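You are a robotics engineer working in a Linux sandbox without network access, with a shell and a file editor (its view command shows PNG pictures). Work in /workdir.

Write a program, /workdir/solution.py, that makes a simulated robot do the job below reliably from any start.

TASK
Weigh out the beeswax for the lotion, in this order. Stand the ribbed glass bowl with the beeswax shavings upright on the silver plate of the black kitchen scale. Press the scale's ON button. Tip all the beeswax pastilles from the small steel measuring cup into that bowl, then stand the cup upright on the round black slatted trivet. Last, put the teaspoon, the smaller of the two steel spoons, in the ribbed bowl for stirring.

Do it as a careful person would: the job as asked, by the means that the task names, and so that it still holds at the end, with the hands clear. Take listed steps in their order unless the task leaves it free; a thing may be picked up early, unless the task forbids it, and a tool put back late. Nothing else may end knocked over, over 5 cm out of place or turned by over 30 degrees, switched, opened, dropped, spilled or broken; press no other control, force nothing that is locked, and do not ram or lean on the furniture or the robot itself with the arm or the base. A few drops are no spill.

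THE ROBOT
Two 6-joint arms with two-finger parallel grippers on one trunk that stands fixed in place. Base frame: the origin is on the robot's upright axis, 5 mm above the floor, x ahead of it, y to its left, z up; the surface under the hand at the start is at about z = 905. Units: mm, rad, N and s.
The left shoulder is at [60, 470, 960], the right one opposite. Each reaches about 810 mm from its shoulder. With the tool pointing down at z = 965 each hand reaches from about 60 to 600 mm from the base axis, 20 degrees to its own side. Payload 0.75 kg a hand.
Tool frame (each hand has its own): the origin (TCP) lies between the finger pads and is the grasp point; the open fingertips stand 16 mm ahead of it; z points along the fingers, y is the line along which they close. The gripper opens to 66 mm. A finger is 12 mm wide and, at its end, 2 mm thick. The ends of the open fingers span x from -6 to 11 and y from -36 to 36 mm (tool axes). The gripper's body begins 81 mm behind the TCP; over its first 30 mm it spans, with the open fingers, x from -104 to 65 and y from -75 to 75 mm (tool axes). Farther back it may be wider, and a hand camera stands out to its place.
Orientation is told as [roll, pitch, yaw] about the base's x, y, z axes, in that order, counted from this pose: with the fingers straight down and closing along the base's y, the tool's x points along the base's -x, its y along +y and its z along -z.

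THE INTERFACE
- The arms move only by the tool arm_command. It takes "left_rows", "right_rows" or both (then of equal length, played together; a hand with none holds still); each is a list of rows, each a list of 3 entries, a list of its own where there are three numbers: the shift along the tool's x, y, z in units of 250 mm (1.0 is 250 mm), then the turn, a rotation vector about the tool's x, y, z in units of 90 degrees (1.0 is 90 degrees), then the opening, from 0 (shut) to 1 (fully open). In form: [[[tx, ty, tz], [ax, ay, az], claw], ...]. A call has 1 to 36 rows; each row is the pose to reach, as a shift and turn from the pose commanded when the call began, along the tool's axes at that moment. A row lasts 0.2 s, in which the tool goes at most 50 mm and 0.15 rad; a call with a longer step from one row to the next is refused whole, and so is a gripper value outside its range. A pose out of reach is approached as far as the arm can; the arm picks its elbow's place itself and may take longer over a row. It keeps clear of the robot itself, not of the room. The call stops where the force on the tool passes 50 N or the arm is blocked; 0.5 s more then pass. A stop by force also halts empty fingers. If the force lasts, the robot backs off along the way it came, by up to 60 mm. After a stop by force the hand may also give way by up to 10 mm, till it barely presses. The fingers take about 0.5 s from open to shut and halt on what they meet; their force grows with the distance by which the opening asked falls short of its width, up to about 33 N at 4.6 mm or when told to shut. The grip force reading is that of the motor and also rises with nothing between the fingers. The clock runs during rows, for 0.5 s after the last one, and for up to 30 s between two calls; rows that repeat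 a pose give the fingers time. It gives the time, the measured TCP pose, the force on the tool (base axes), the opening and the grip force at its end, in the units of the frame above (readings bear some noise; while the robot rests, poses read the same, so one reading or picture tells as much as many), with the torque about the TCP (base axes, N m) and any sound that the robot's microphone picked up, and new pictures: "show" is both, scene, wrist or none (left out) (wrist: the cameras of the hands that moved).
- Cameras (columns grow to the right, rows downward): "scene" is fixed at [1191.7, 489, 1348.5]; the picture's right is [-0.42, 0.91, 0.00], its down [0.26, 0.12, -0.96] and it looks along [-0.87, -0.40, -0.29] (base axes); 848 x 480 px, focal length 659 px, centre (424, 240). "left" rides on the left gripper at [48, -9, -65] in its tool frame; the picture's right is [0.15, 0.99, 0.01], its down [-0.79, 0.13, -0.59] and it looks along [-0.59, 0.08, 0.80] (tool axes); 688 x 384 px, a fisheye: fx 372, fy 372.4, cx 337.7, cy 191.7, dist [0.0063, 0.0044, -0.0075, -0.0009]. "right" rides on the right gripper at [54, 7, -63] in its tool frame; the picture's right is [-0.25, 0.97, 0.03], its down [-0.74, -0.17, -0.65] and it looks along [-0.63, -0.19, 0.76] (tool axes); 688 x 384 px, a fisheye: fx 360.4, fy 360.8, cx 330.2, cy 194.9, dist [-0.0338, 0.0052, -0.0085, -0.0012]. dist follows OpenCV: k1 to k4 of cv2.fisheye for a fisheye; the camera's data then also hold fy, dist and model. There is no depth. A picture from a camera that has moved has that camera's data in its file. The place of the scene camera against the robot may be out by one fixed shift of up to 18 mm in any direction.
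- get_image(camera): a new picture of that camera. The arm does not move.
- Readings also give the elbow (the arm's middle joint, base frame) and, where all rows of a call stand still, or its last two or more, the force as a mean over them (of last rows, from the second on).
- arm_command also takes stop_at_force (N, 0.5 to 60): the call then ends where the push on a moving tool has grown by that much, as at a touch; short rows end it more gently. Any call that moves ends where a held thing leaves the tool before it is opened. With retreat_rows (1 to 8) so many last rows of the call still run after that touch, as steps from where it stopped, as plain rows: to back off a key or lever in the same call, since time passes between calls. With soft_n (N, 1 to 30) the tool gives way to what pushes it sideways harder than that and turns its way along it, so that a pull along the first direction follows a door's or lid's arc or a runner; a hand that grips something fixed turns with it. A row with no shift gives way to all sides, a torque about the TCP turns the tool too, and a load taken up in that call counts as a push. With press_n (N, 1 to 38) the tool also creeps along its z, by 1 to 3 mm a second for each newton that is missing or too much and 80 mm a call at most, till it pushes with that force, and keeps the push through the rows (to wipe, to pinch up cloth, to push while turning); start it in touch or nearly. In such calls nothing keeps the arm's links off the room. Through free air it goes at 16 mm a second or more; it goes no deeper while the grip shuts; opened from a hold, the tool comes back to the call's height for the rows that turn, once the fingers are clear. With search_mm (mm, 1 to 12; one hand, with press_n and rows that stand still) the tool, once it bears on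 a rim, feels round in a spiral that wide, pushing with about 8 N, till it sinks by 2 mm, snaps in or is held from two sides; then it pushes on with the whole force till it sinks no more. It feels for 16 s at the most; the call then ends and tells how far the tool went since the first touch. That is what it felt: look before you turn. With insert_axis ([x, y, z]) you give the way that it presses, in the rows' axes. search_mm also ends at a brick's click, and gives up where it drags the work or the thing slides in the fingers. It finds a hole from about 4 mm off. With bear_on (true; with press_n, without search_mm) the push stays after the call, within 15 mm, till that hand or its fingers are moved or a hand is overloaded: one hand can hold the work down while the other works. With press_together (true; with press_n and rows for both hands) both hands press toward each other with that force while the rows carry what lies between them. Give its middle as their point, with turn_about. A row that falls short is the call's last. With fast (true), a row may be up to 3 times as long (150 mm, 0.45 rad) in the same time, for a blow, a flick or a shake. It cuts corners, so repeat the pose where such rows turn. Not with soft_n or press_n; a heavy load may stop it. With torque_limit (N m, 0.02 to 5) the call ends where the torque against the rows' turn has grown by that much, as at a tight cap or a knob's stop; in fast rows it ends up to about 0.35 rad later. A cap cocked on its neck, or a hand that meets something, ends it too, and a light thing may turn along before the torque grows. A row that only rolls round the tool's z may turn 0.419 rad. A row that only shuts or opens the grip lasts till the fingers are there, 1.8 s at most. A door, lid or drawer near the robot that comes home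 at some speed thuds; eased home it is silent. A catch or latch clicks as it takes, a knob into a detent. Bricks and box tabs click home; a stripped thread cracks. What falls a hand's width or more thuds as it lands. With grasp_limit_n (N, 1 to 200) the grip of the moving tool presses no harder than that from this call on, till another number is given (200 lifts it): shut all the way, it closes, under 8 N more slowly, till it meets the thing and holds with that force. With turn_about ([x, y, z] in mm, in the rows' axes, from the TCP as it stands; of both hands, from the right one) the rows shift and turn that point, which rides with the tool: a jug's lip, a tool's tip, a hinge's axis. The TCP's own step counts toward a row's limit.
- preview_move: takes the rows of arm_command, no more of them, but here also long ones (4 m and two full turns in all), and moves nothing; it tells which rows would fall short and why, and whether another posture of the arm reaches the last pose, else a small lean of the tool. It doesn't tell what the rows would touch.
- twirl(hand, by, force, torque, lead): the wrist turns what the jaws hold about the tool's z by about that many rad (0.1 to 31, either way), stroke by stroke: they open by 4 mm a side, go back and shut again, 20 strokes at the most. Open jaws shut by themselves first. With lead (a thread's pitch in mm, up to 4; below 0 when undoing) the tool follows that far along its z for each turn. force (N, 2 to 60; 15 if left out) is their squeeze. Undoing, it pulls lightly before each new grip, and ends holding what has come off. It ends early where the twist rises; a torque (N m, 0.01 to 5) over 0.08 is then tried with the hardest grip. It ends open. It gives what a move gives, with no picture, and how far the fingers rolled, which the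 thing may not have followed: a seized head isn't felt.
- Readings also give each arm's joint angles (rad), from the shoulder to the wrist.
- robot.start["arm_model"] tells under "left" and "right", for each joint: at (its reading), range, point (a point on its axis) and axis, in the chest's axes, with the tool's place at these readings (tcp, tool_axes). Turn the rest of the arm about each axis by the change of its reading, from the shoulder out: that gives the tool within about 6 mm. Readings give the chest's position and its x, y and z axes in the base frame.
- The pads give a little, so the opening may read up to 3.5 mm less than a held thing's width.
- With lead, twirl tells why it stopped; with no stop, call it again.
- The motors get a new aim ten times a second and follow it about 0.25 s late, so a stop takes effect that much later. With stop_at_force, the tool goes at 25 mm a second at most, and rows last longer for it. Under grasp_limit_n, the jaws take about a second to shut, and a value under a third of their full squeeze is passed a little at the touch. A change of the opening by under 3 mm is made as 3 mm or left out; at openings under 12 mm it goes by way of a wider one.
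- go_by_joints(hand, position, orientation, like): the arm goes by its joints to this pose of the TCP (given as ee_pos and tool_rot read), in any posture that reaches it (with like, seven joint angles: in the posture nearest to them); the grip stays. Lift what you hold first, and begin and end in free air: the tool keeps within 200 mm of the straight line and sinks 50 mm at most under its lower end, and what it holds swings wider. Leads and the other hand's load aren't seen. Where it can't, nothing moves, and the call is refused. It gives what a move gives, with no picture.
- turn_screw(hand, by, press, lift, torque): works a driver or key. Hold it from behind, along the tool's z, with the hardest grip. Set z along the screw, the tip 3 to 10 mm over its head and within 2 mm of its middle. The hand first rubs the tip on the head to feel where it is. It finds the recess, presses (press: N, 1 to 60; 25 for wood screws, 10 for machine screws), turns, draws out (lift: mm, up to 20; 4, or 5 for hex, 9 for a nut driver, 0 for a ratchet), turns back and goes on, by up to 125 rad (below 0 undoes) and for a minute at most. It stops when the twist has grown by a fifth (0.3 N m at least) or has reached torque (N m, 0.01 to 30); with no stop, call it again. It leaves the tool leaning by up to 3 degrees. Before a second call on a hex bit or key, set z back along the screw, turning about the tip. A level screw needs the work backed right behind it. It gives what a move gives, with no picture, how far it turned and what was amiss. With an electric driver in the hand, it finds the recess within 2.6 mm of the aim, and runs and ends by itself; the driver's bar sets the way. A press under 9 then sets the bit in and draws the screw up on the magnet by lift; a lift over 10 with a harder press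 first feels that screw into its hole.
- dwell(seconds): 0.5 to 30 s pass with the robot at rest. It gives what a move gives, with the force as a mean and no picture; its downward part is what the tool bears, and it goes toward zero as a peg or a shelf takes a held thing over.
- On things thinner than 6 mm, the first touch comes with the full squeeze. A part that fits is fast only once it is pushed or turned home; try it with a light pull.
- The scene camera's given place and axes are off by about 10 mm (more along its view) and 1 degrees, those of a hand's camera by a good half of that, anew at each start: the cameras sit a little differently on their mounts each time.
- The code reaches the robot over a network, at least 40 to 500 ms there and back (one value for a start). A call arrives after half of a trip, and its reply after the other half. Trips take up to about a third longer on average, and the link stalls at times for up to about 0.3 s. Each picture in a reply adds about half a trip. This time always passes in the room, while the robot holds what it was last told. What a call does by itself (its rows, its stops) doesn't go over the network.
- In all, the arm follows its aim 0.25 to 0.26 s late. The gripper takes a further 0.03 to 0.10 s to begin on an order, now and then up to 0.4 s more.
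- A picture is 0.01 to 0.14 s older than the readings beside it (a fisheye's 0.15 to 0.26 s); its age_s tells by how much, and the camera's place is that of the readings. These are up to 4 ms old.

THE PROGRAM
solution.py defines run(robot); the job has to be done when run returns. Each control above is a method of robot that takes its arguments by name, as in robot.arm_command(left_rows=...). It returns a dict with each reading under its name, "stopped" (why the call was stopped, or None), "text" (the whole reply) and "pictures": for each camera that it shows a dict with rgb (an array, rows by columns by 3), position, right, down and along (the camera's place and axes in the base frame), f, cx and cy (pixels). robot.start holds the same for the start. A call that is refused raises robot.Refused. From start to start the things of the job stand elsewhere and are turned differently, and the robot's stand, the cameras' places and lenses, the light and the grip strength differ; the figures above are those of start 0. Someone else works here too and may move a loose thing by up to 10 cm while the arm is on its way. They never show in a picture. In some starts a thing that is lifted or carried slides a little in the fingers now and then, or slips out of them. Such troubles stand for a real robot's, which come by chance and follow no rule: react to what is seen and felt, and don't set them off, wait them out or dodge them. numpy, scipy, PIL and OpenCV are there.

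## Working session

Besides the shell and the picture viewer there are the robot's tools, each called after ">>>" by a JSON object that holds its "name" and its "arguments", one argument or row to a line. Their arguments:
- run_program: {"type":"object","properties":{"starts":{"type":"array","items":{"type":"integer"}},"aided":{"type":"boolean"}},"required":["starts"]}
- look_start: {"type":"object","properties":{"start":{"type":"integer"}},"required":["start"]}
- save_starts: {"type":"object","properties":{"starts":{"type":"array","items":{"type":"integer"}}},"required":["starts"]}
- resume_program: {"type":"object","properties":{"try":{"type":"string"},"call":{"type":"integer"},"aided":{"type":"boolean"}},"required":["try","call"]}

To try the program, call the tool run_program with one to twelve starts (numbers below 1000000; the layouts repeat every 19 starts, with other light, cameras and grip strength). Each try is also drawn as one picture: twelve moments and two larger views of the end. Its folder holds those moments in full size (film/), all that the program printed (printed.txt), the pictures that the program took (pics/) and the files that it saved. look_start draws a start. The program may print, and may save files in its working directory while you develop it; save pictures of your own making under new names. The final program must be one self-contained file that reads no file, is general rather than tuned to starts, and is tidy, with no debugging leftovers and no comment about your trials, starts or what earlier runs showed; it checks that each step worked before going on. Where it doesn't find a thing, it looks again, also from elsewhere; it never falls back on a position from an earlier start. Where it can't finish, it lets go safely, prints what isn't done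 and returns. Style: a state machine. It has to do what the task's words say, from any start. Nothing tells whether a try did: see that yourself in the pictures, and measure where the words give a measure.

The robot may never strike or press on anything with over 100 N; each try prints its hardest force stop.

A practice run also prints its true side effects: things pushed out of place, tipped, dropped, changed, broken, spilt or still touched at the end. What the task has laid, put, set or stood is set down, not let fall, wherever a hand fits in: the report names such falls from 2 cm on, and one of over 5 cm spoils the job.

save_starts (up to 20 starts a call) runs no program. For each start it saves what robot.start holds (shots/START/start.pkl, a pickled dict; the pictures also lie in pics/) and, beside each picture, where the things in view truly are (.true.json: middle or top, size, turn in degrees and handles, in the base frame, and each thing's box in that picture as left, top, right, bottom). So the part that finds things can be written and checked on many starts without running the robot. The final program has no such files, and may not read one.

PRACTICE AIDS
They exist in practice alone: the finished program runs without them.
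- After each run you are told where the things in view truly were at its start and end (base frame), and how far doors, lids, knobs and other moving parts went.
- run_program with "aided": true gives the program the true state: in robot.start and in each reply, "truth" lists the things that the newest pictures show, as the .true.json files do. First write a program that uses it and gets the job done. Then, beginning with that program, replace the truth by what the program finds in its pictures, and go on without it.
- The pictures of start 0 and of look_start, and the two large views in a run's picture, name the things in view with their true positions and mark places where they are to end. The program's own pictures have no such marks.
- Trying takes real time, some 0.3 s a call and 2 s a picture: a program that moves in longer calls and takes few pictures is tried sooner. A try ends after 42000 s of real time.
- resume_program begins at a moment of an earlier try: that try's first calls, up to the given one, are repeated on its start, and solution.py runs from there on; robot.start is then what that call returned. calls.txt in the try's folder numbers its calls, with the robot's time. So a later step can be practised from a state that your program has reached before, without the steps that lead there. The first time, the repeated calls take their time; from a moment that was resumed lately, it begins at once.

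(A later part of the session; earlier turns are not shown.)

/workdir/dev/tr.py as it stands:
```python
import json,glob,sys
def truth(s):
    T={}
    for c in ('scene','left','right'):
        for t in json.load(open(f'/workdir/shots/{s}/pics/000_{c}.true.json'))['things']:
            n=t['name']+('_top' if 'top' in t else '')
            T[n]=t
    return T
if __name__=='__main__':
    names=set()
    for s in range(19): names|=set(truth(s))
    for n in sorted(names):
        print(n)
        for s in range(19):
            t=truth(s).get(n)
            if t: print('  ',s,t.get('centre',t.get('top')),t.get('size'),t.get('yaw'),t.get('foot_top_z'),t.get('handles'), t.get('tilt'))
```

View /workdir/view/sc0.png

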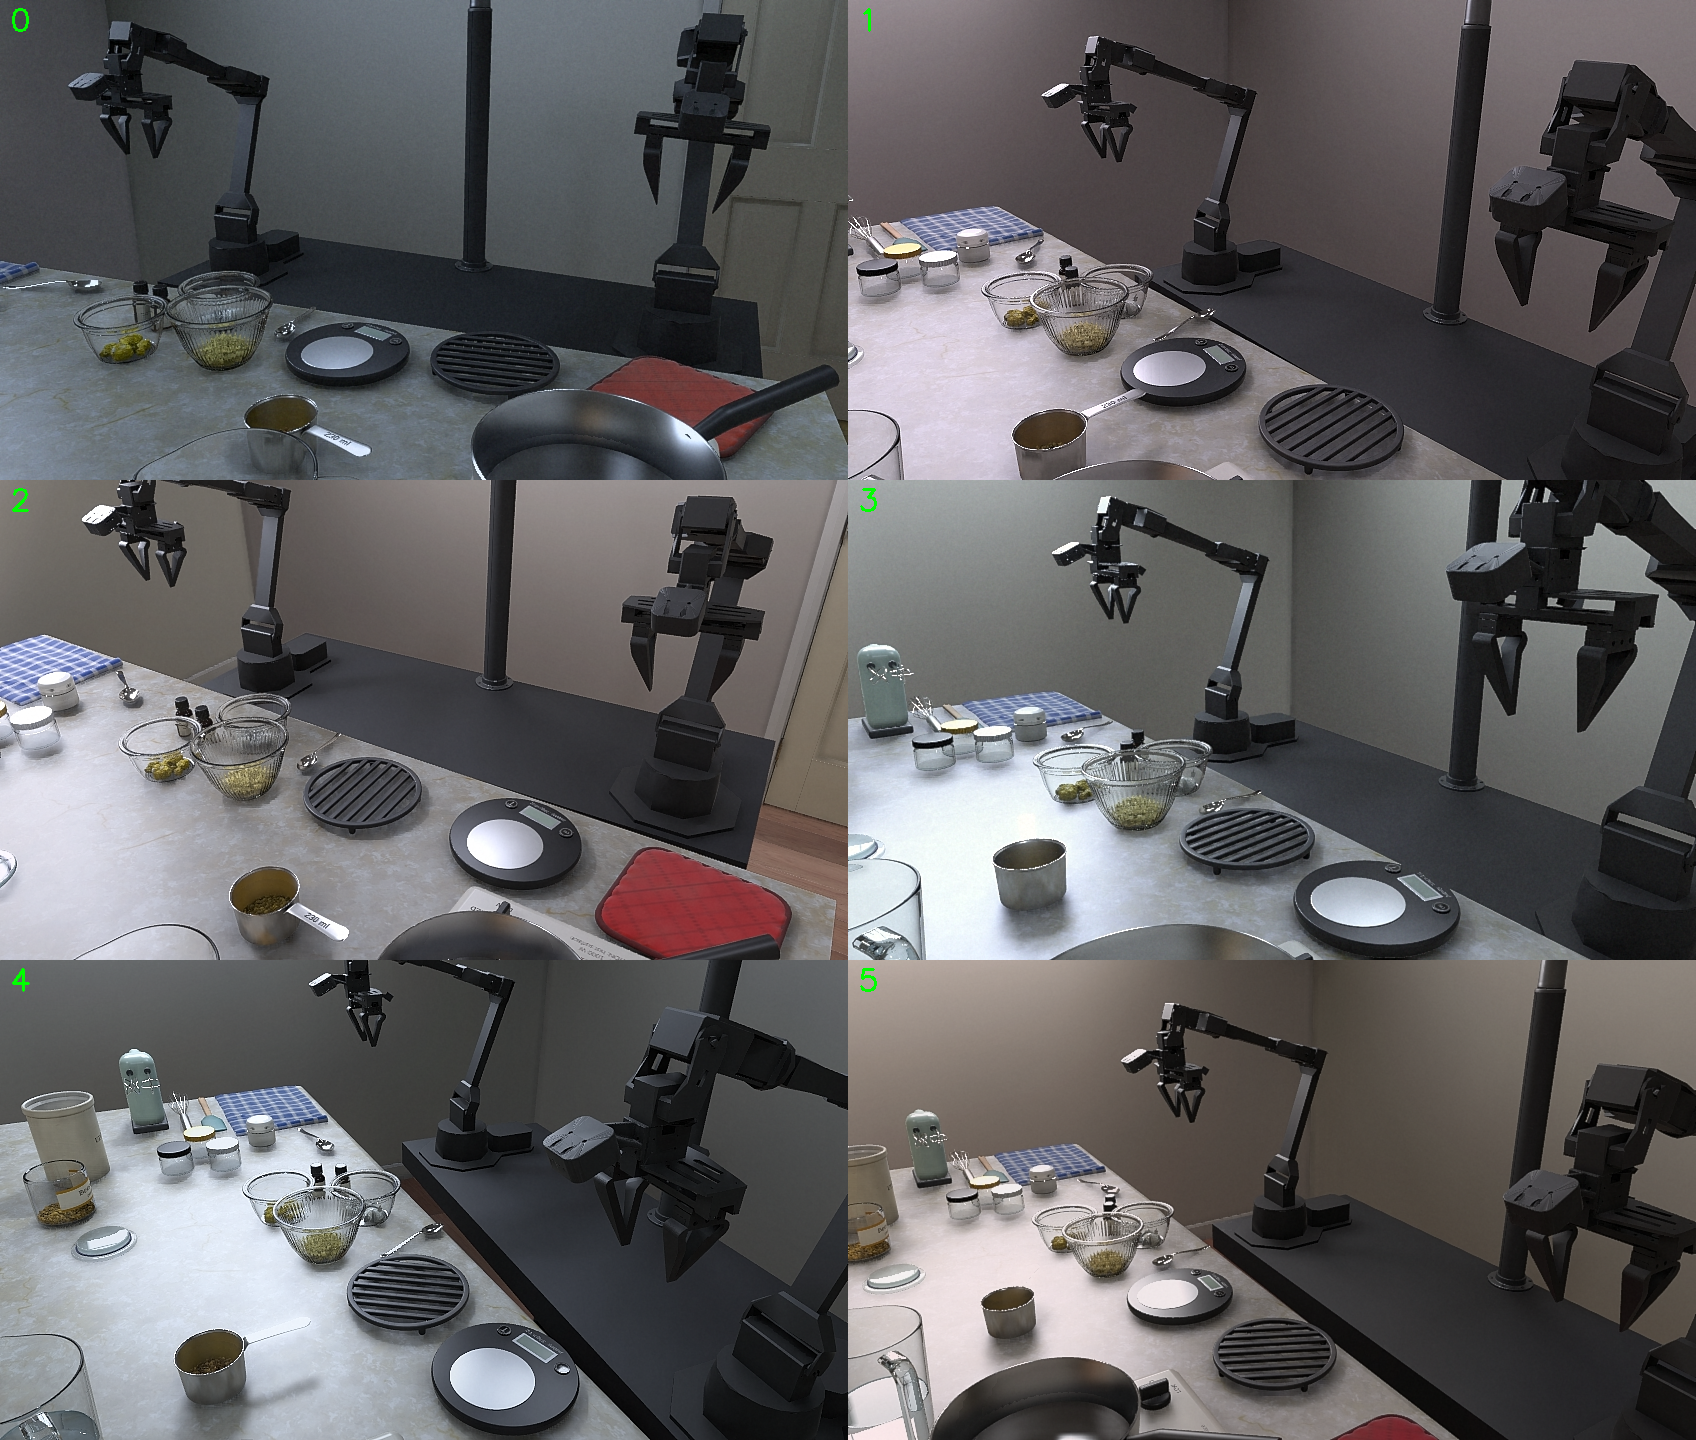

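View /workdir/view/sc1.png

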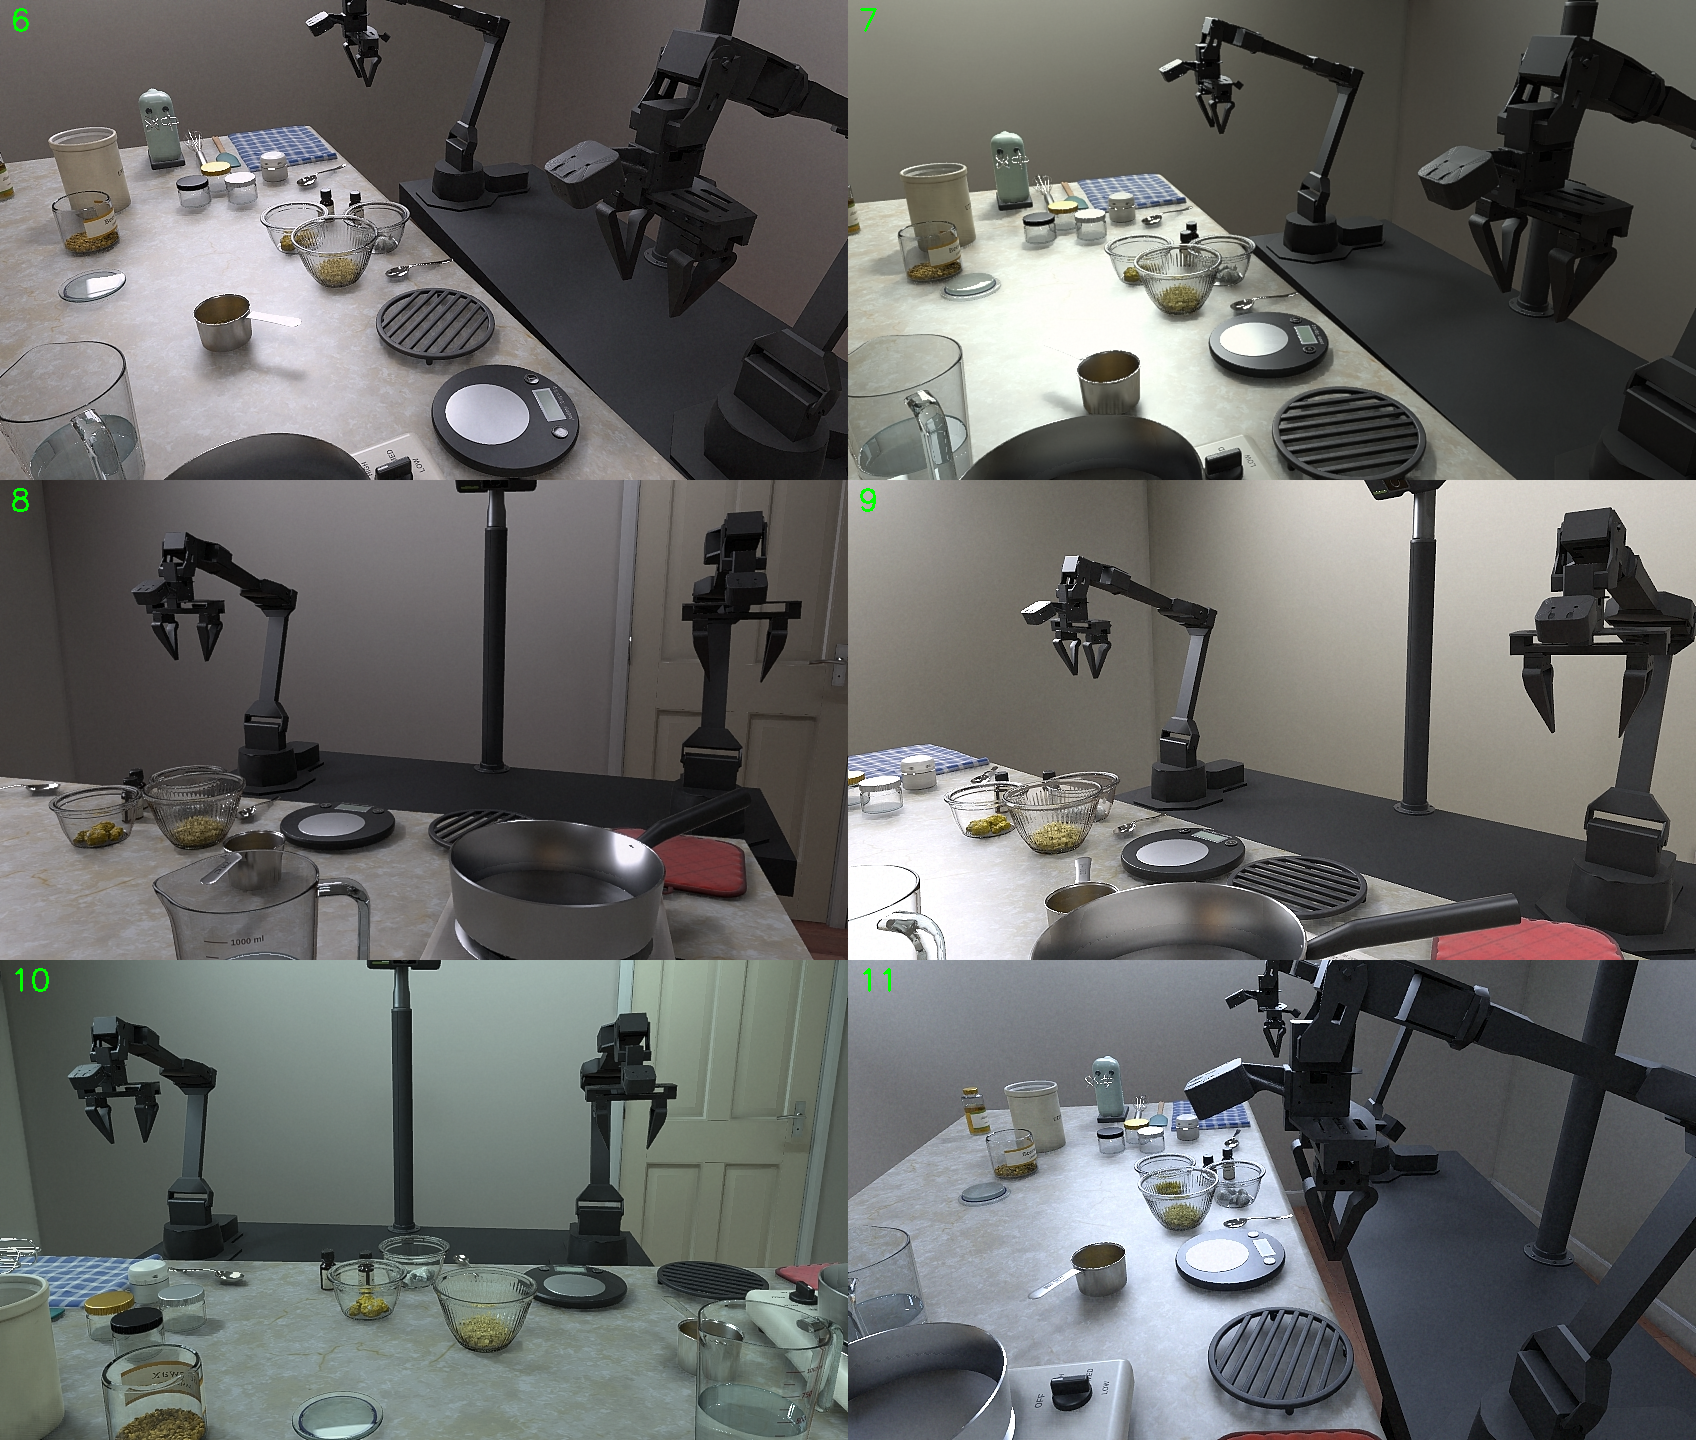

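View /workdir/view/sc2.png

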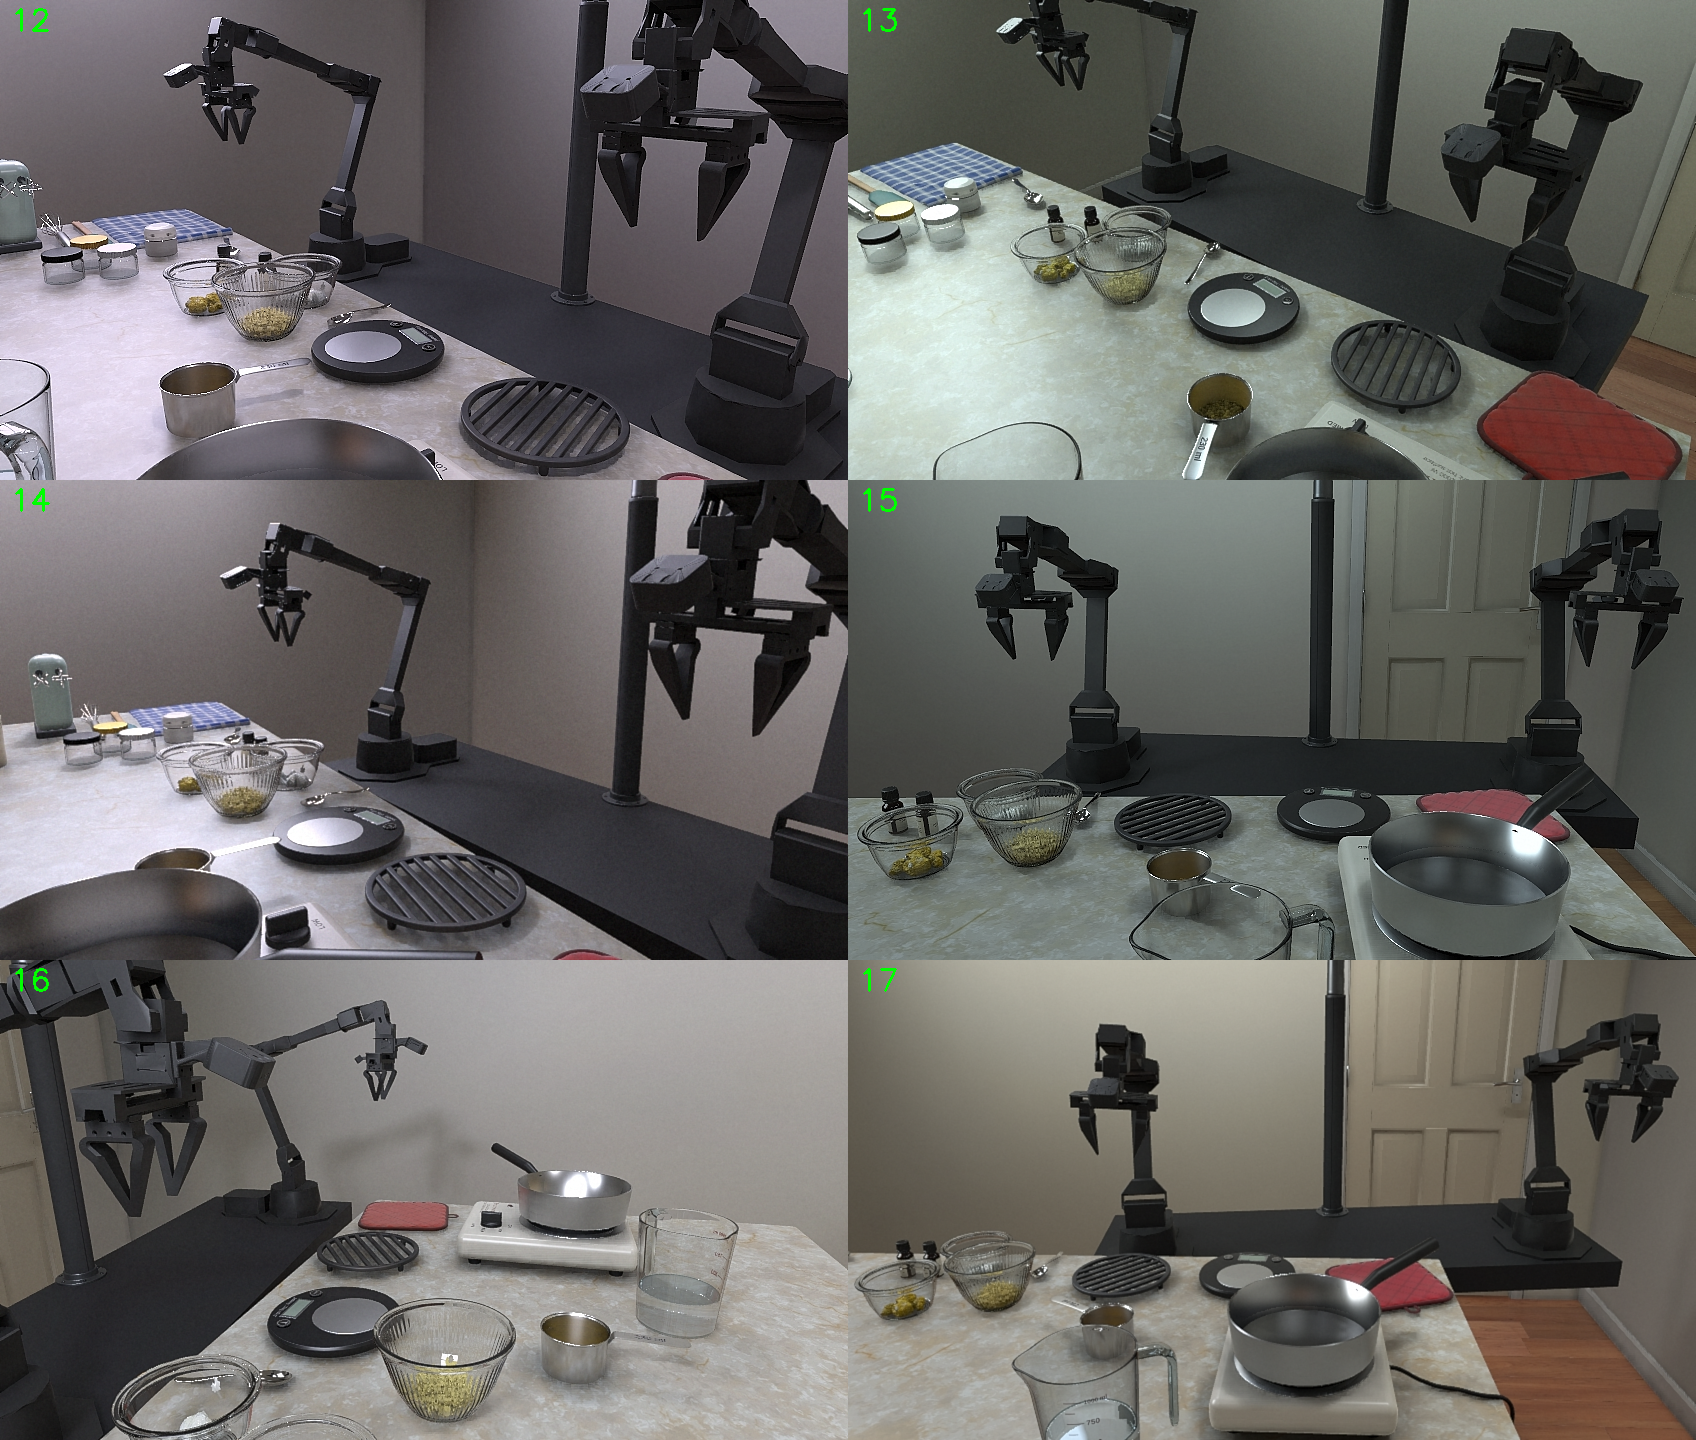

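```bash
cd /workdir; python3 dev/tr.py | awk '/^[a-z]/{p=!($0~/ribbed|scale|measuring cup|trivet|spoon|coconut/); print; next} p'; for s in `seq 7 18`; do cat shots/$s/pics/000_scene.json; echo; done
```

```text
coconut oil bowl
coconut oil lump
hot plate dial
   0 [577.0, 376.0, 972.0] None None None [[577.0, 376.0, 980.0]] None
   3 [544.0, 437.0, 969.0] None None None [[544.0, 437.0, 976.0]] None
   4 [587.0, 493.0, 987.0] None None None [[587.0, 493.0, 995.0]] None
   6 [541.0, 438.0, 971.0] None None None [[541.0, 438.0, 979.0]] None
   7 [566.0, 387.0, 981.0] None None None [[566.0, 387.0, 988.0]] None
   10 [567.0, 677.0, 979.0] None None None [[567.0, 677.0, 986.0]] None
   11 [548.0, 462.0, 974.0] None None None [[548.0, 462.0, 981.0]] None
   12 [560.0, 426.0, 976.0] None None None [[560.0, 426.0, 983.0]] None
   13 [547.0, 450.0, 979.0] None None None [[547.0, 450.0, 986.0]] None
kitchen scale
kitchen timer
   2 [463.0, -624.0, 937.0] [62.0, 62.0, 34.0] -107.0 [920.0, 954.0] None 0
   3 [457.0, -576.0, 919.0] [62.0, 62.0, 34.0] -104.0 [902.0, 936.0] None 0
   4 [550.0, -523.0, 937.0] [62.0, 62.0, 34.0] -101.0 [920.0, 954.0] None 0
   7 [492.0, -627.0, 931.0] [62.0, 62.0, 34.0] -103.0 [913.0, 948.0] None 0
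   10 [504.0, -338.0, 928.0] [62.0, 62.0, 34.0] -102.0 [911.0, 945.0] None 0
   11 [538.0, -555.0, 924.0] [62.0, 62.0, 34.0] -99.0 [907.0, 941.0] None 0
   12 [418.0, -581.0, 926.0] [62.0, 62.0, 34.0] -107.0 [908.0, 943.0] None 0
   13 [532.0, -566.0, 928.0] [62.0, 62.0, 34.0] -99.0 [911.0, 946.0] None 0
lavender bottle cap
   0 [462.0, -286.0, 965.0] [22.0, 22.0, 18.0] -67.0 [957.0, 974.0] None 0
   1 [448.0, -334.0, 977.0] [22.0, 22.0, 18.0] -68.0 [968.0, 985.0] None 0
   2 [423.0, -264.0, 981.0] [22.0, 22.0, 18.0] -73.0 [972.0, 989.0] None 0
   4 [444.0, -182.0, 981.0] [22.0, 22.0, 18.0] -93.0 [972.0, 989.0] None 0
   5 [465.0, -496.0, 971.0] [22.0, 22.0, 18.0] -71.0 [962.0, 980.0] None 0
   6 [388.0, -260.0, 965.0] [22.0, 22.0, 18.0] -49.0 [956.0, 973.0] None 0
   7 [423.0, -286.0, 974.0] [22.0, 22.0, 18.0] -68.0 [965.0, 983.0] None 0
   8 [508.0, -441.0, 963.0] [22.0, 22.0, 18.0] -67.0 [954.0, 972.0] None 0
   9 [435.0, -396.0, 977.0] [22.0, 22.0, 18.0] -82.0 [968.0, 986.0] None 0
   11 [457.0, -216.0, 967.0] [22.0, 22.0, 18.0] -46.0 [959.0, 976.0] None 0
   12 [358.0, -229.0, 969.0] [22.0, 22.0, 18.0] -94.0 [960.0, 978.0] None 0
   13 [425.0, -242.0, 972.0] [22.0, 22.0, 18.0] -88.0 [963.0, 981.0] None 0
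   14 [409.0, -340.0, 980.0] [22.0, 22.0, 18.0] -102.0 [972.0, 989.0] None 0
   15 [507.0, -562.0, 972.0] [22.0, 22.0, 18.0] -64.0 [964.0, 981.0] None 0
   16 [380.0, -606.0, 976.0] [22.0, 22.0, 18.0] -76.0 [967.0, 984.0] None 0
   17 [304.0, -839.0, 977.0] [22.0, 22.0, 18.0] -52.0 [968.0, 986.0] None 0
   18 [464.0, -335.0, 966.0] [22.0, 22.0, 18.0] -73.0 [957.0, 975.0] None 0
lavender oil bottle
   0 [462.0, -286.0, 936.0] [29.0, 29.0, 64.0] -67.0 [905.0, 968.0] None 0
   1 [448.0, -334.0, 948.0] [29.0, 29.0, 64.0] -68.0 [916.0, 979.0] None 0
   2 [423.0, -264.0, 952.0] [29.0, 29.0, 64.0] -73.0 [920.0, 983.0] None 0
   4 [444.0, -182.0, 952.0] [29.0, 29.0, 64.0] -93.0 [920.0, 983.0] None 0
   5 [465.0, -496.0, 942.0] [29.0, 29.0, 64.0] -71.0 [910.0, 974.0] None 0
   6 [388.0, -260.0, 936.0] [29.0, 29.0, 64.0] -49.0 [904.0, 967.0] None 0
   7 [423.0, -286.0, 945.0] [29.0, 29.0, 64.0] -68.0 [913.0, 977.0] None 0
   8 [508.0, -441.0, 934.0] [29.0, 29.0, 64.0] -67.0 [902.0, 966.0] None 0
   9 [435.0, -396.0, 948.0] [29.0, 29.0, 64.0] -82.0 [916.0, 980.0] None 0
   13 [425.0, -242.0, 943.0] [29.0, 29.0, 64.0] -88.0 [911.0, 975.0] None 0
   14 [409.0, -340.0, 951.0] [29.0, 29.0, 64.0] -102.0 [920.0, 983.0] None 0
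   15 [507.0, -562.0, 943.0] [29.0, 29.0, 64.0] -64.0 [912.0, 975.0] None 0
   16 [380.0, -606.0, 947.0] [29.0, 29.0, 64.0] -76.0 [915.0, 978.0] None 0
   17 [304.0, -839.0, 948.0] [29.0, 29.0, 64.0] -52.0 [916.0, 980.0] None 0
lotion jar lid
   3 [551.0, -479.0, 949.0] [66.0, 65.0, 12.0] -111.0 [942.0, 955.0] None 0
   10 [639.0, -326.0, 958.0] [66.0, 65.0, 12.0] -47.0 [952.0, 964.0] None 0
   11 [621.0, -457.0, 954.0] [66.0, 65.0, 12.0] -126.0 [947.0, 960.0] None 0
   12 [529.0, -483.0, 955.0] [66.0, 65.0, 12.0] -52.0 [949.0, 962.0] None 0
measuring cup
pot holder
   0 [382.0, 483.0, 911.0] [182.0, 201.0, 12.0] -111.0 [905.0, 917.0] None 0
   1 [378.0, 514.0, 922.0] [182.0, 201.0, 12.0] -89.0 [916.0, 928.0] None 0
   2 [434.0, 552.0, 926.0] [182.0, 201.0, 12.0] -97.0 [920.0, 932.0] None 0
   3 [347.0, 644.0, 908.0] [182.0, 201.0, 12.0] -89.0 [902.0, 914.0] None 0
   4 [401.0, 601.0, 926.0] [182.0, 201.0, 12.0] -72.0 [920.0, 932.0] None 0
   5 [440.0, 366.0, 916.0] [182.0, 201.0, 12.0] -87.0 [910.0, 922.0] None 0
   6 [350.0, 614.0, 910.0] [182.0, 201.0, 12.0] -85.0 [904.0, 916.0] None 0
   7 [378.0, 554.0, 919.0] [182.0, 201.0, 12.0] -86.0 [913.0, 925.0] None 0
   8 [427.0, 395.0, 908.0] [182.0, 201.0, 12.0] -95.0 [902.0, 914.0] None 0
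   9 [423.0, 468.0, 922.0] [182.0, 201.0, 12.0] -66.0 [916.0, 928.0] None 0
   11 [335.0, 563.0, 913.0] [182.0, 201.0, 12.0] -91.0 [907.0, 919.0] None 0
   12 [384.0, 615.0, 914.0] [182.0, 201.0, 12.0] -79.0 [908.0, 920.0] None 0
   13 [325.0, 622.0, 917.0] [182.0, 201.0, 12.0] -98.0 [911.0, 923.0] None 0
   14 [473.0, 513.0, 926.0] [182.0, 201.0, 12.0] -76.0 [920.0, 932.0] None 0
   15 [385.0, 291.0, 918.0] [182.0, 201.0, 12.0] -75.0 [912.0, 924.0] None 0
   18 [438.0, 451.0, 911.0] [182.0, 201.0, 12.0] -97.0 [905.0, 917.0] None 0
ribbed glass bowl
scale plate_top
scale power button
scale tare button
shea butter bowl
   8 [601.0, -418.0, 937.0] [127.0, 127.0, 69.0] -76.0 [902.0, 971.0] None 0
   9 [568.0, -362.0, 951.0] [127.0, 127.0, 69.0] -79.0 [916.0, 985.0] None 0
shea butter lump
   9 [587.0, -352.0, 931.0] None None None None None
silicone spatula
   10 [604.0, -573.0, 917.0] [266.0, 54.0, 13.0] 93.0 [911.0, 924.0] [[607.0, -622.0, 918.0]] 0
spoon
tea towel
   10 [447.0, -564.0, 914.0] None None None None None
tea tree bottle cap
   0 [463.0, -327.0, 965.0] [22.0, 22.0, 18.0] -95.0 [957.0, 974.0] None 0
   1 [432.0, -398.0, 977.0] [22.0, 22.0, 18.0] -112.0 [968.0, 985.0] None 0
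   2 [417.0, -321.0, 981.0] [22.0, 22.0, 18.0] -104.0 [972.0, 989.0] None 0
   3 [353.0, -273.0, 962.0] [22.0, 22.0, 18.0] -134.0 [954.0, 971.0] None 0
   4 [487.0, -203.0, 981.0] [22.0, 22.0, 18.0] -83.0 [972.0, 989.0] None 0
   5 [447.0, -542.0, 971.0] [22.0, 22.0, 18.0] -61.0 [962.0, 980.0] None 0
   6 [441.0, -294.0, 965.0] [22.0, 22.0, 18.0] -117.0 [956.0, 973.0] None 0
   7 [398.0, -337.0, 974.0] [22.0, 22.0, 18.0] -96.0 [965.0, 983.0] None 0
   8 [464.0, -469.0, 963.0] [22.0, 22.0, 18.0] -63.0 [954.0, 972.0] None 0
   9 [494.0, -455.0, 977.0] [22.0, 22.0, 18.0] -61.0 [968.0, 986.0] None 0
   11 [417.0, -259.0, 967.0] [22.0, 22.0, 18.0] -94.0 [959.0, 976.0] None 0
   12 [393.0, -321.0, 969.0] [22.0, 22.0, 18.0] -70.0 [960.0, 978.0] None 0
   13 [470.0, -296.0, 972.0] [22.0, 22.0, 18.0] -81.0 [963.0, 981.0] None 0
   14 [413.0, -392.0, 980.0] [22.0, 22.0, 18.0] -145.0 [972.0, 989.0] None 0
   15 [495.0, -625.0, 972.0] [22.0, 22.0, 18.0] -71.0 [964.0, 981.0] None 0
   16 [320.0, -655.0, 976.0] [22.0, 22.0, 18.0] -82.0 [967.0, 984.0] None 0
   18 [486.0, -390.0, 966.0] [22.0, 22.0, 18.0] -114.0 [957.0, 975.0] None 0
tea tree oil bottle
   0 [463.0, -327.0, 936.0] [29.0, 29.0, 64.0] -95.0 [905.0, 968.0] None 0
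   1 [432.0, -398.0, 948.0] [29.0, 29.0, 64.0] -112.0 [916.0, 979.0] None 0
   2 [417.0, -321.0, 952.0] [29.0, 29.0, 64.0] -104.0 [920.0, 983.0] None 0
   3 [353.0, -273.0, 933.0] [29.0, 29.0, 64.0] -134.0 [902.0, 965.0] None 0
   5 [447.0, -542.0, 942.0] [29.0, 29.0, 64.0] -61.0 [910.0, 974.0] None 0
   6 [441.0, -294.0, 936.0] [29.0, 29.0, 64.0] -117.0 [904.0, 967.0] None 0
   7 [398.0, -337.0, 945.0] [29.0, 29.0, 64.0] -96.0 [913.0, 977.0] None 0
   8 [464.0, -469.0, 934.0] [29.0, 29.0, 64.0] -63.0 [902.0, 966.0] None 0
   9 [494.0, -455.0, 948.0] [29.0, 29.0, 64.0] -61.0 [916.0, 980.0] None 0
   11 [417.0, -259.0, 938.0] [29.0, 29.0, 64.0] -94.0 [907.0, 970.0] None 0
   12 [393.0, -321.0, 940.0] [29.0, 29.0, 64.0] -70.0 [908.0, 972.0] None 0
   13 [470.0, -296.0, 943.0] [29.0, 29.0, 64.0] -81.0 [911.0, 975.0] None 0
   14 [413.0, -392.0, 951.0] [29.0, 29.0, 64.0] -145.0 [920.0, 983.0] None 0
   15 [495.0, -625.0, 943.0] [29.0, 29.0, 64.0] -71.0 [912.0, 975.0] None 0
   16 [320.0, -655.0, 947.0] [29.0, 29.0, 64.0] -82.0 [915.0, 978.0] None 0
   18 [486.0, -390.0, 937.0] [29.0, 29.0, 64.0] -114.0 [905.0, 969.0] None 0
teaspoon
timer dial
   0 [540.0, -640.0, 952.0] None None None None None
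   2 [463.0, -624.0, 968.0] None None None None None
   3 [457.0, -576.0, 949.0] None None None None None
   4 [550.0, -523.0, 968.0] None None None None None
   6 [506.0, -578.0, 952.0] None None None None None
   7 [492.0, -627.0, 961.0] None None None None None
   10 [504.0, -338.0, 959.0] None None None None None
   11 [538.0, -555.0, 954.0] None None None None None
   12 [418.0, -581.0, 956.0] None None None None None
   13 [532.0, -566.0, 959.0] None None None None None
   14 [460.0, -693.0, 967.0] None None None None None
   18 [507.0, -695.0, 953.0] None None None None None
trivet
trivet_top
{"position": [728.6, 837.7, 1388.0], "right": [-0.9101, 0.4143, 0.0], "down": [0.1464, 0.3216, -0.9355], "along": [-0.3876, -0.8514, -0.3534], "f": 633.6, "cx": 424.0, "cy": 240.0, "age_s": 0.052}
{"position": [1320.8, 356.2, 1287.7], "right": [-0.3268, 0.9451, 0.0], "down": [0.1744, 0.0603, -0.9828], "along": [-0.9288, -0.3212, -0.1846], "f": 659.4, "cx": 424.0, "cy": 240.0, "age_s": 0.089}
{"position": [1053.9, 677.5, 1296.8], "right": [-0.6461, 0.7633, 0.0], "down": [0.1477, 0.125, -0.9811], "along": [-0.7488, -0.6339, -0.1935], "f": 659.4, "cx": 424.0, "cy": 240.0, "age_s": 0.136}
{"position": [1481.3, 213.8, 1344.5], "right": [-0.0804, 0.9968, 0.0], "down": [0.2415, 0.0195, -0.9702], "along": [-0.9671, -0.078, -0.2423], "f": 659.4, "cx": 424.0, "cy": 240.0, "age_s": 0.038}
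{"position": [378.8, 888.0, 1384.3], "right": [-0.9994, 0.0354, 0.0], "down": [0.0144, 0.406, -0.9137], "along": [-0.0323, -0.9132, -0.4063], "f": 537.1, "cx": 424.0, "cy": 240.0, "age_s": 0.126}
{"position": [864.0, 764.1, 1283.8], "right": [-0.7678, 0.6407, 0.0], "down": [0.1484, 0.1779, -0.9728], "along": [-0.6233, -0.7469, -0.2317], "f": 659.4, "cx": 424.0, "cy": 240.0, "age_s": 0.022}
{"position": [955.1, 695.0, 1483.4], "right": [-0.6626, 0.749, 0.0], "down": [0.3617, 0.32, -0.8757], "along": [-0.6559, -0.5802, -0.4829], "f": 591.5, "cx": 424.0, "cy": 240.0, "age_s": 0.039}
{"position": [861.1, 792.0, 1277.5], "right": [-0.8126, 0.5828, 0.0], "down": [0.1168, 0.1628, -0.9797], "along": [-0.571, -0.7961, -0.2004], "f": 659.4, "cx": 424.0, "cy": 240.0, "age_s": 0.121}
{"position": [1358.3, 46.7, 1364.0], "right": [-0.0892, 0.996, 0.0], "down": [0.2988, 0.0268, -0.954], "along": [-0.9501, -0.0851, -0.3], "f": 659.4, "cx": 424.0, "cy": 240.0, "age_s": 0.091}
{"position": [626.0, -940.4, 1292.7], "right": [0.9893, 0.1459, 0.0], "down": [0.0377, -0.2555, -0.9661], "along": [-0.141, 0.9557, -0.2582], "f": 575.2, "cx": 424.0, "cy": 240.0, "age_s": 0.057}
{"position": [1443.6, -252.5, 1437.4], "right": [0.0519, 0.9987, 0.0], "down": [0.3107, -0.0162, -0.9504], "along": [-0.9491, 0.0494, -0.3111], "f": 637.7, "cx": 424.0, "cy": 240.0, "age_s": 0.094}
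{"position": [959.2, 698.7, 1358.4], "right": [-0.696, 0.7181, 0.0], "down": [0.2224, 0.2156, -0.9508], "along": [-0.6828, -0.6618, -0.3097], "f": 659.4, "cx": 424.0, "cy": 240.0, "age_s": 0.099}
```

>>> {"name": "save_starts", "arguments": {
  "starts": [19,20,21,22,23,38,39,57,1000,1001,50000,999999]
}}

```text
shots/19: start.pkl, pics/000_scene.true.json, pics/000_right.true.json, pics/000_left.true.json
shots/20: start.pkl, pics/000_scene.true.json, pics/000_right.true.json, pics/000_left.true.json
shots/21: start.pkl, pics/000_scene.true.json, pics/000_right.true.json, pics/000_left.true.json
shots/22: start.pkl, pics/000_scene.true.json, pics/000_right.true.json, pics/000_left.true.json
shots/23: start.pkl, pics/000_scene.true.json, pics/000_right.true.json, pics/000_left.true.json
shots/38: start.pkl, pics/000_scene.true.json, pics/000_right.true.json, pics/000_left.true.json
shots/39: start.pkl, pics/000_scene.true.json, pics/000_right.true.json, pics/000_left.true.json
shots/57: start.pkl, pics/000_scene.true.json, pics/000_right.true.json, pics/000_left.true.json
shots/1000: start.pkl, pics/000_scene.true.json, pics/000_right.true.json, pics/000_left.true.json
shots/1001: start.pkl, pics/000_scene.true.json, pics/000_right.true.json, pics/000_left.true.json
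shots/50000: start.pkl, pics/000_scene.true.json, pics/000_right.true.json, pics/000_left.true.json
shots/999999: start.pkl, pics/000_scene.true.json, pics/000_right.true.json, pics/000_left.true.json
```

```bash
cd /workdir; cat > dev/t1.py <<'E'
import pickle,numpy as np,os
from tr import truth
from scipy.spatial.transform import Rotation as Ro
np.set_printoptions(precision=2,suppress=True,linewidth=200)
for s in [0,19,38,57,1,20,39,2,21,3,22,4,23,1000,1001,50000,999999]:
    T=truth(s); print(s,s%19,[(T[n].get('centre',T[n].get('top')),T[n]['size'][0],T[n]['yaw']) for n in ('ribbed glass bowl','scale plate_top','measuring cup','trivet_top','teaspoon')])
R0=np.diag([-1.,1,-1])
for h in ('left','right'):
  for s in range(24):
    d=pickle.load(open(f'../shots/{s}/start.pkl','rb'))
    R=Ro.from_euler('xyz',d[h+'_tool_rot']).as_matrix()@R0
    p=d['pictures'][h]
    print(h,s,R.T@(p['position']-d[h+'_ee_pos']),R.T@p['along'],R.T@p['right'],p['f'],p['cx'],p['cy'],p['rgb'].shape[:2],d[h+'_ee_pos'] if s<3 else '')
E
cd dev; python3 t1.py
```

```text
0 0 [([513.0, -118.0, 950.0], 144.0, -86.0), ([456.0, 38.0, 924.0], 100.0, -101.0), ([672.0, 136.0, 931.0], 165.0, 80.0), ([379.0, 246.0, 923.0], 122.0, 101.0), ([367.0, -95.0, 912.0], 140.0, 10.0)]
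19 0 [([513.0, -118.0, 950.0], 144.0, -86.0), ([456.0, 38.0, 924.0], 100.0, -101.0), ([672.0, 136.0, 931.0], 165.0, 80.0), ([379.0, 246.0, 923.0], 122.0, 101.0), ([367.0, -95.0, 912.0], 140.0, 10.0)]
38 0 [([513.0, -118.0, 950.0], 144.0, -86.0), ([456.0, 38.0, 924.0], 100.0, -101.0), ([672.0, 136.0, 931.0], 165.0, 80.0), ([379.0, 246.0, 923.0], 122.0, 101.0), ([367.0, -95.0, 912.0], 140.0, 10.0)]
57 0 [([513.0, -118.0, 950.0], 144.0, -86.0), ([456.0, 38.0, 924.0], 100.0, -101.0), ([672.0, 136.0, 931.0], 165.0, 80.0), ([379.0, 246.0, 923.0], 122.0, 101.0), ([367.0, -95.0, 912.0], 140.0, 10.0)]
1 1 [([503.0, -168.0, 961.0], 144.0, -87.0), ([449.0, 4.0, 936.0], 100.0, -96.0), ([615.0, 91.0, 942.0], 165.0, -174.0), ([359.0, 238.0, 934.0], 122.0, 6.0), ([340.0, -131.0, 923.0], 140.0, -168.0)]
20 1 [([503.0, -168.0, 961.0], 144.0, -87.0), ([449.0, 4.0, 936.0], 100.0, -96.0), ([615.0, 91.0, 942.0], 165.0, -174.0), ([359.0, 238.0, 934.0], 122.0, 6.0), ([340.0, -131.0, 923.0], 140.0, -168.0)]
39 1 [([503.0, -168.0, 961.0], 144.0, -87.0), ([449.0, 4.0, 936.0], 100.0, -96.0), ([615.0, 91.0, 942.0], 165.0, -174.0), ([359.0, 238.0, 934.0], 122.0, 6.0), ([340.0, -131.0, 923.0], 140.0, -168.0)]
2 2 [([491.0, -103.0, 965.0], 144.0, -92.0), ([432.0, 312.0, 940.0], 100.0, -104.0), ([687.0, 162.0, 946.0], 165.0, 86.0), ([422.0, 71.0, 938.0], 122.0, -178.0), ([352.0, -67.0, 927.0], 140.0, 10.0)]
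21 2 [([491.0, -103.0, 965.0], 144.0, -92.0), ([432.0, 312.0, 940.0], 100.0, -104.0), ([687.0, 162.0, 946.0], 165.0, 86.0), ([422.0, 71.0, 938.0], 122.0, -178.0), ([352.0, -67.0, 927.0], 140.0, 10.0)]
3 3 [([456.0, -53.0, 947.0], 144.0, -89.0), ([366.0, 319.0, 921.0], 100.0, -103.0), ([630.0, 30.0, 928.0], 165.0, -103.0), ([369.0, 106.0, 920.0], 122.0, 8.0), ([308.0, -29.0, 909.0], 140.0, 16.0)]
22 3 [([456.0, -53.0, 947.0], 144.0, -89.0), ([366.0, 319.0, 921.0], 100.0, -103.0), ([630.0, 30.0, 928.0], 165.0, -103.0), ([369.0, 106.0, 920.0], 122.0, 8.0), ([308.0, -29.0, 909.0], 140.0, 16.0)]
4 4 [([523.0, -1.0, 965.0], 144.0, -86.0), ([401.0, 370.0, 939.0], 100.0, -70.0), ([670.0, 235.0, 946.0], 165.0, -172.0), ([433.0, 161.0, 938.0], 122.0, 150.0), ([375.0, 21.0, 927.0], 140.0, -159.0)]
23 4 [([523.0, -1.0, 965.0], 144.0, -86.0), ([401.0, 370.0, 939.0], 100.0, -70.0), ([670.0, 235.0, 946.0], 165.0, -172.0), ([433.0, 161.0, 938.0], 122.0, 150.0), ([375.0, 21.0, 927.0], 140.0, -159.0)]
1000 12 [([445.0, -59.0, 953.0], 144.0, -92.0), ([386.0, 104.0, 928.0], 100.0, -101.0), ([576.0, 136.0, 934.0], 165.0, 165.0), ([336.0, 373.0, 926.0], 122.0, 18.0), ([299.0, -27.0, 916.0], 140.0, 12.0)]
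1001 13 [([493.0, -45.0, 956.0], 144.0, -84.0), ([418.0, 134.0, 931.0], 100.0, -95.0), ([625.0, 305.0, 937.0], 165.0, 31.0), ([349.0, 387.0, 929.0], 122.0, 16.0), ([346.0, -19.0, 918.0], 140.0, -156.0)]
50000 11 [([497.0, -34.0, 952.0], 144.0, -84.0), ([422.0, 121.0, 926.0], 100.0, -74.0), ([619.0, 203.0, 933.0], 165.0, 59.0), ([332.0, 353.0, 925.0], 122.0, -109.0), ([352.0, -27.0, 914.0], 140.0, 19.0)]
999999 10 [([620.0, 224.0, 956.0], 144.0, 80.0), ([429.0, 374.0, 931.0], 100.0, -92.0), ([626.0, 509.0, 937.0], 165.0, -168.0), ([367.0, 616.0, 929.0], 122.0, 61.0), ([321.0, 194.0, 917.0], 140.0, -157.0)]
left 0 [ 47.9   -8.82 -64.24] [-0.59  0.08  0.8 ] [0.16 0.99 0.01] 372.0 337.7 191.7 (384, 688) [300.4, 470.2, 1157.9]
left 1 [ 51.37 -14.65 -64.54] [-0.62  0.19  0.76] [0.3  0.95 0.  ] 371.3 355.2 196.6 (384, 688) [300.4, 470.3, 1157.4]
left 2 [ 49.67 -10.8  -63.55] [-0.65  0.15  0.75] [0.28 0.96 0.05] 362.0 349.0 195.1 (384, 688) [299.9, 469.7, 1157.8]
left 3 [ 54.   -11.55 -61.34] [-0.5   0.19  0.84] [ 0.34  0.94 -0.02] 364.6 342.2 193.8 (384, 688) 
left 4 [ 55.71 -15.67 -66.58] [-0.52  0.08  0.85] [ 0.14  0.99 -0.01] 368.0 345.0 193.2 (384, 688) 
left 5 [ 49.47 -10.9  -63.46] [-0.53  0.09  0.84] [0.22 0.97 0.03] 346.5 350.6 194.2 (384, 688) 
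left 6 [ 51.69 -13.3  -62.54] [-0.61  0.23  0.76] [ 0.36  0.93 -0.  ] 369.2 343.4 191.9 (384, 688) 
left 7 [ 49.83 -18.3  -61.65] [-0.56  0.14  0.82] [ 0.19  0.98 -0.04] 369.9 347.3 197.0 (384, 688) 
left 8 [ 48.87 -13.58 -63.69] [-0.6   0.16  0.78] [0.29 0.96 0.03] 357.2 331.5 198.7 (384, 688) 
left 9 [ 51.35  -9.97 -62.71] [-0.55  0.08  0.83] [ 0.15  0.99 -0.  ] 384.6 336.8 184.4 (384, 688) 
left 10 [ 48.35 -12.18 -60.69] [-0.61  0.12  0.78] [ 0.17  0.99 -0.02] 366.0 346.2 193.9 (384, 688) 
left 11 [ 46.45 -15.97 -64.71] [-0.55  0.14  0.82] [0.32 0.95 0.05] 361.1 329.8 197.1 (384, 688) 
left 12 [ 49.61 -18.18 -60.99] [-0.58  0.22  0.78] [ 0.33  0.94 -0.02] 360.4 342.4 180.7 (384, 688) 
left 13 [ 55.99  -8.13 -66.11] [-0.57  0.17  0.81] [ 0.28  0.96 -0.  ] 382.5 336.0 183.7 (384, 688) 
left 14 [ 48.4  -16.13 -63.54] [-0.61  0.15  0.77] [0.26 0.96 0.02] 373.5 323.4 193.7 (384, 688) 
left 15 [ 55.9  -18.23 -66.46] [-0.6   0.18  0.78] [0.32 0.95 0.02] 364.2 338.7 181.7 (384, 688) 
left 16 [ 52.57 -14.1  -66.73] [-0.62  0.17  0.76] [0.31 0.95 0.04] 370.1 345.5 196.1 (384, 688) 
left 17 [ 47.59 -14.53 -65.05] [-0.53  0.2   0.82] [ 0.28  0.96 -0.05] 358.5 342.9 188.7 (384, 688) 
left 18 [ 56.65 -10.89 -65.32] [-0.51  0.2   0.84] [ 0.27  0.96 -0.07] 386.2 343.2 181.9 (384, 688) 
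left 19 [ 55.4  -10.64 -63.5 ] [-0.58  0.19  0.8 ] [0.33 0.94 0.02] 382.0 357.1 195.6 (384, 688) 
left 20 [ 47.96 -10.99 -64.67] [-0.56  0.1   0.82] [0.19 0.98 0.  ] 390.1 354.0 192.4 (384, 688) 
left 21 [ 52.4   -8.92 -65.45] [-0.56  0.13  0.82] [0.26 0.96 0.02] 389.9 356.4 192.7 (384, 688) 
left 22 [ 49.59 -11.3  -66.35] [-0.54  0.21  0.82] [ 0.24  0.97 -0.09] 379.1 349.1 190.6 (384, 688) 
left 23 [ 50.09 -12.03 -66.88] [-0.53  0.14  0.83] [ 0.19  0.98 -0.04] 364.6 325.3 186.2 (384, 688) 
right 0 [ 54.28   8.09 -62.71] [-0.63 -0.19  0.76] [-0.25  0.97  0.03] 360.4 330.2 194.9 (384, 688) [300.5, -469.6, 1157.3]
right 1 [ 49.84   7.86 -66.57] [-0.53 -0.08  0.85] [-0.2   0.98 -0.03] 370.4 332.5 190.3 (384, 688) [300.1, -469.9, 1157.5]
right 2 [ 54.93  13.59 -66.63] [-0.6  -0.1   0.79] [-0.18  0.98 -0.01] 375.3 336.3 182.0 (384, 688) [300.2, -469.3, 1158.0]
right 3 [ 49.53   7.83 -62.84] [-0.56 -0.15  0.82] [-0.21  0.98  0.04] 363.1 357.7 196.0 (384, 688) 
right 4 [ 49.46  20.17 -65.4 ] [-0.64 -0.16  0.75] [-0.24  0.97  0.01] 358.0 335.4 197.0 (384, 688) 
right 5 [ 44.64  19.46 -61.92] [-0.54 -0.1   0.83] [-0.22  0.98 -0.03] 364.8 324.0 203.5 (384, 688) 
right 6 [ 44.46  10.2  -62.06] [-0.64 -0.12  0.76] [-0.23  0.97 -0.04] 388.5 349.9 192.9 (384, 688) 
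right 7 [ 54.29  15.63 -63.17] [-0.54 -0.09  0.84] [-0.2   0.98 -0.02] 385.4 337.3 186.6 (384, 688) 
right 8 [ 47.89  16.26 -67.81] [-0.51 -0.13  0.85] [-0.32  0.95 -0.05] 379.3 327.5 192.8 (384, 688) 
right 9 [ 47.03   9.61 -65.08] [-0.63 -0.16  0.76] [-0.25  0.97  0.  ] 359.9 347.8 180.7 (384, 688) 
right 10 [ 50.44  11.97 -62.57] [-0.64 -0.13  0.76] [-0.21  0.98 -0.01] 391.1 350.2 186.7 (384, 688) 
right 11 [ 49.11  15.36 -67.24] [-0.57 -0.1   0.81] [-0.25  0.97 -0.06] 371.6 358.4 194.7 (384, 688) 
right 12 [ 53.65  21.13 -67.38] [-0.51 -0.19  0.84] [-0.3   0.95  0.03] 350.8 332.5 191.7 (384, 688) 
right 13 [ 46.65  14.23 -64.1 ] [-0.53 -0.17  0.83] [-0.22  0.97  0.06] 369.1 349.5 186.7 (384, 688) 
right 14 [ 50.24  15.23 -66.52] [-0.63 -0.13  0.77] [-0.22  0.97 -0.01] 367.2 341.1 192.9 (384, 688) 
right 15 [ 45.9   10.13 -63.38] [-0.58 -0.18  0.8 ] [-0.26  0.96  0.04] 359.8 352.9 189.3 (384, 688) 
right 16 [ 50.75   9.5  -61.85] [-0.51 -0.11  0.85] [-0.3   0.95 -0.06] 350.4 350.0 194.3 (384, 688) 
right 17 [ 55.85  13.67 -67.07] [-0.55 -0.09  0.83] [-0.3   0.95 -0.09] 354.7 339.2 192.2 (384, 688) 
right 18 [ 50.9    9.93 -67.3 ] [-0.52 -0.2   0.83] [-0.21  0.97  0.1 ] 366.6 345.3 186.3 (384, 688) 
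right 19 [ 48.4   12.3  -63.77] [-0.63 -0.19  0.75] [-0.27  0.96  0.01] 361.1 340.6 195.6 (384, 688) 
right 20 [ 54.03  13.13 -63.24] [-0.57 -0.16  0.8 ] [-0.31  0.95 -0.03] 358.4 342.1 186.4 (384, 688) 
right 21 [ 50.85  17.49 -62.99] [-0.59 -0.23  0.78] [-0.37  0.93 -0.01] 368.3 328.6 194.4 (384, 688) 
right 22 [ 44.14  15.34 -62.25] [-0.63 -0.17  0.76] [-0.31  0.95 -0.05] 360.9 346.3 190.7 (384, 688) 
right 23 [ 46.64   8.77 -62.89] [-0.59 -0.09  0.8 ] [-0.25  0.97 -0.07] 378.1 338.5 186.1 (384, 688) 
```

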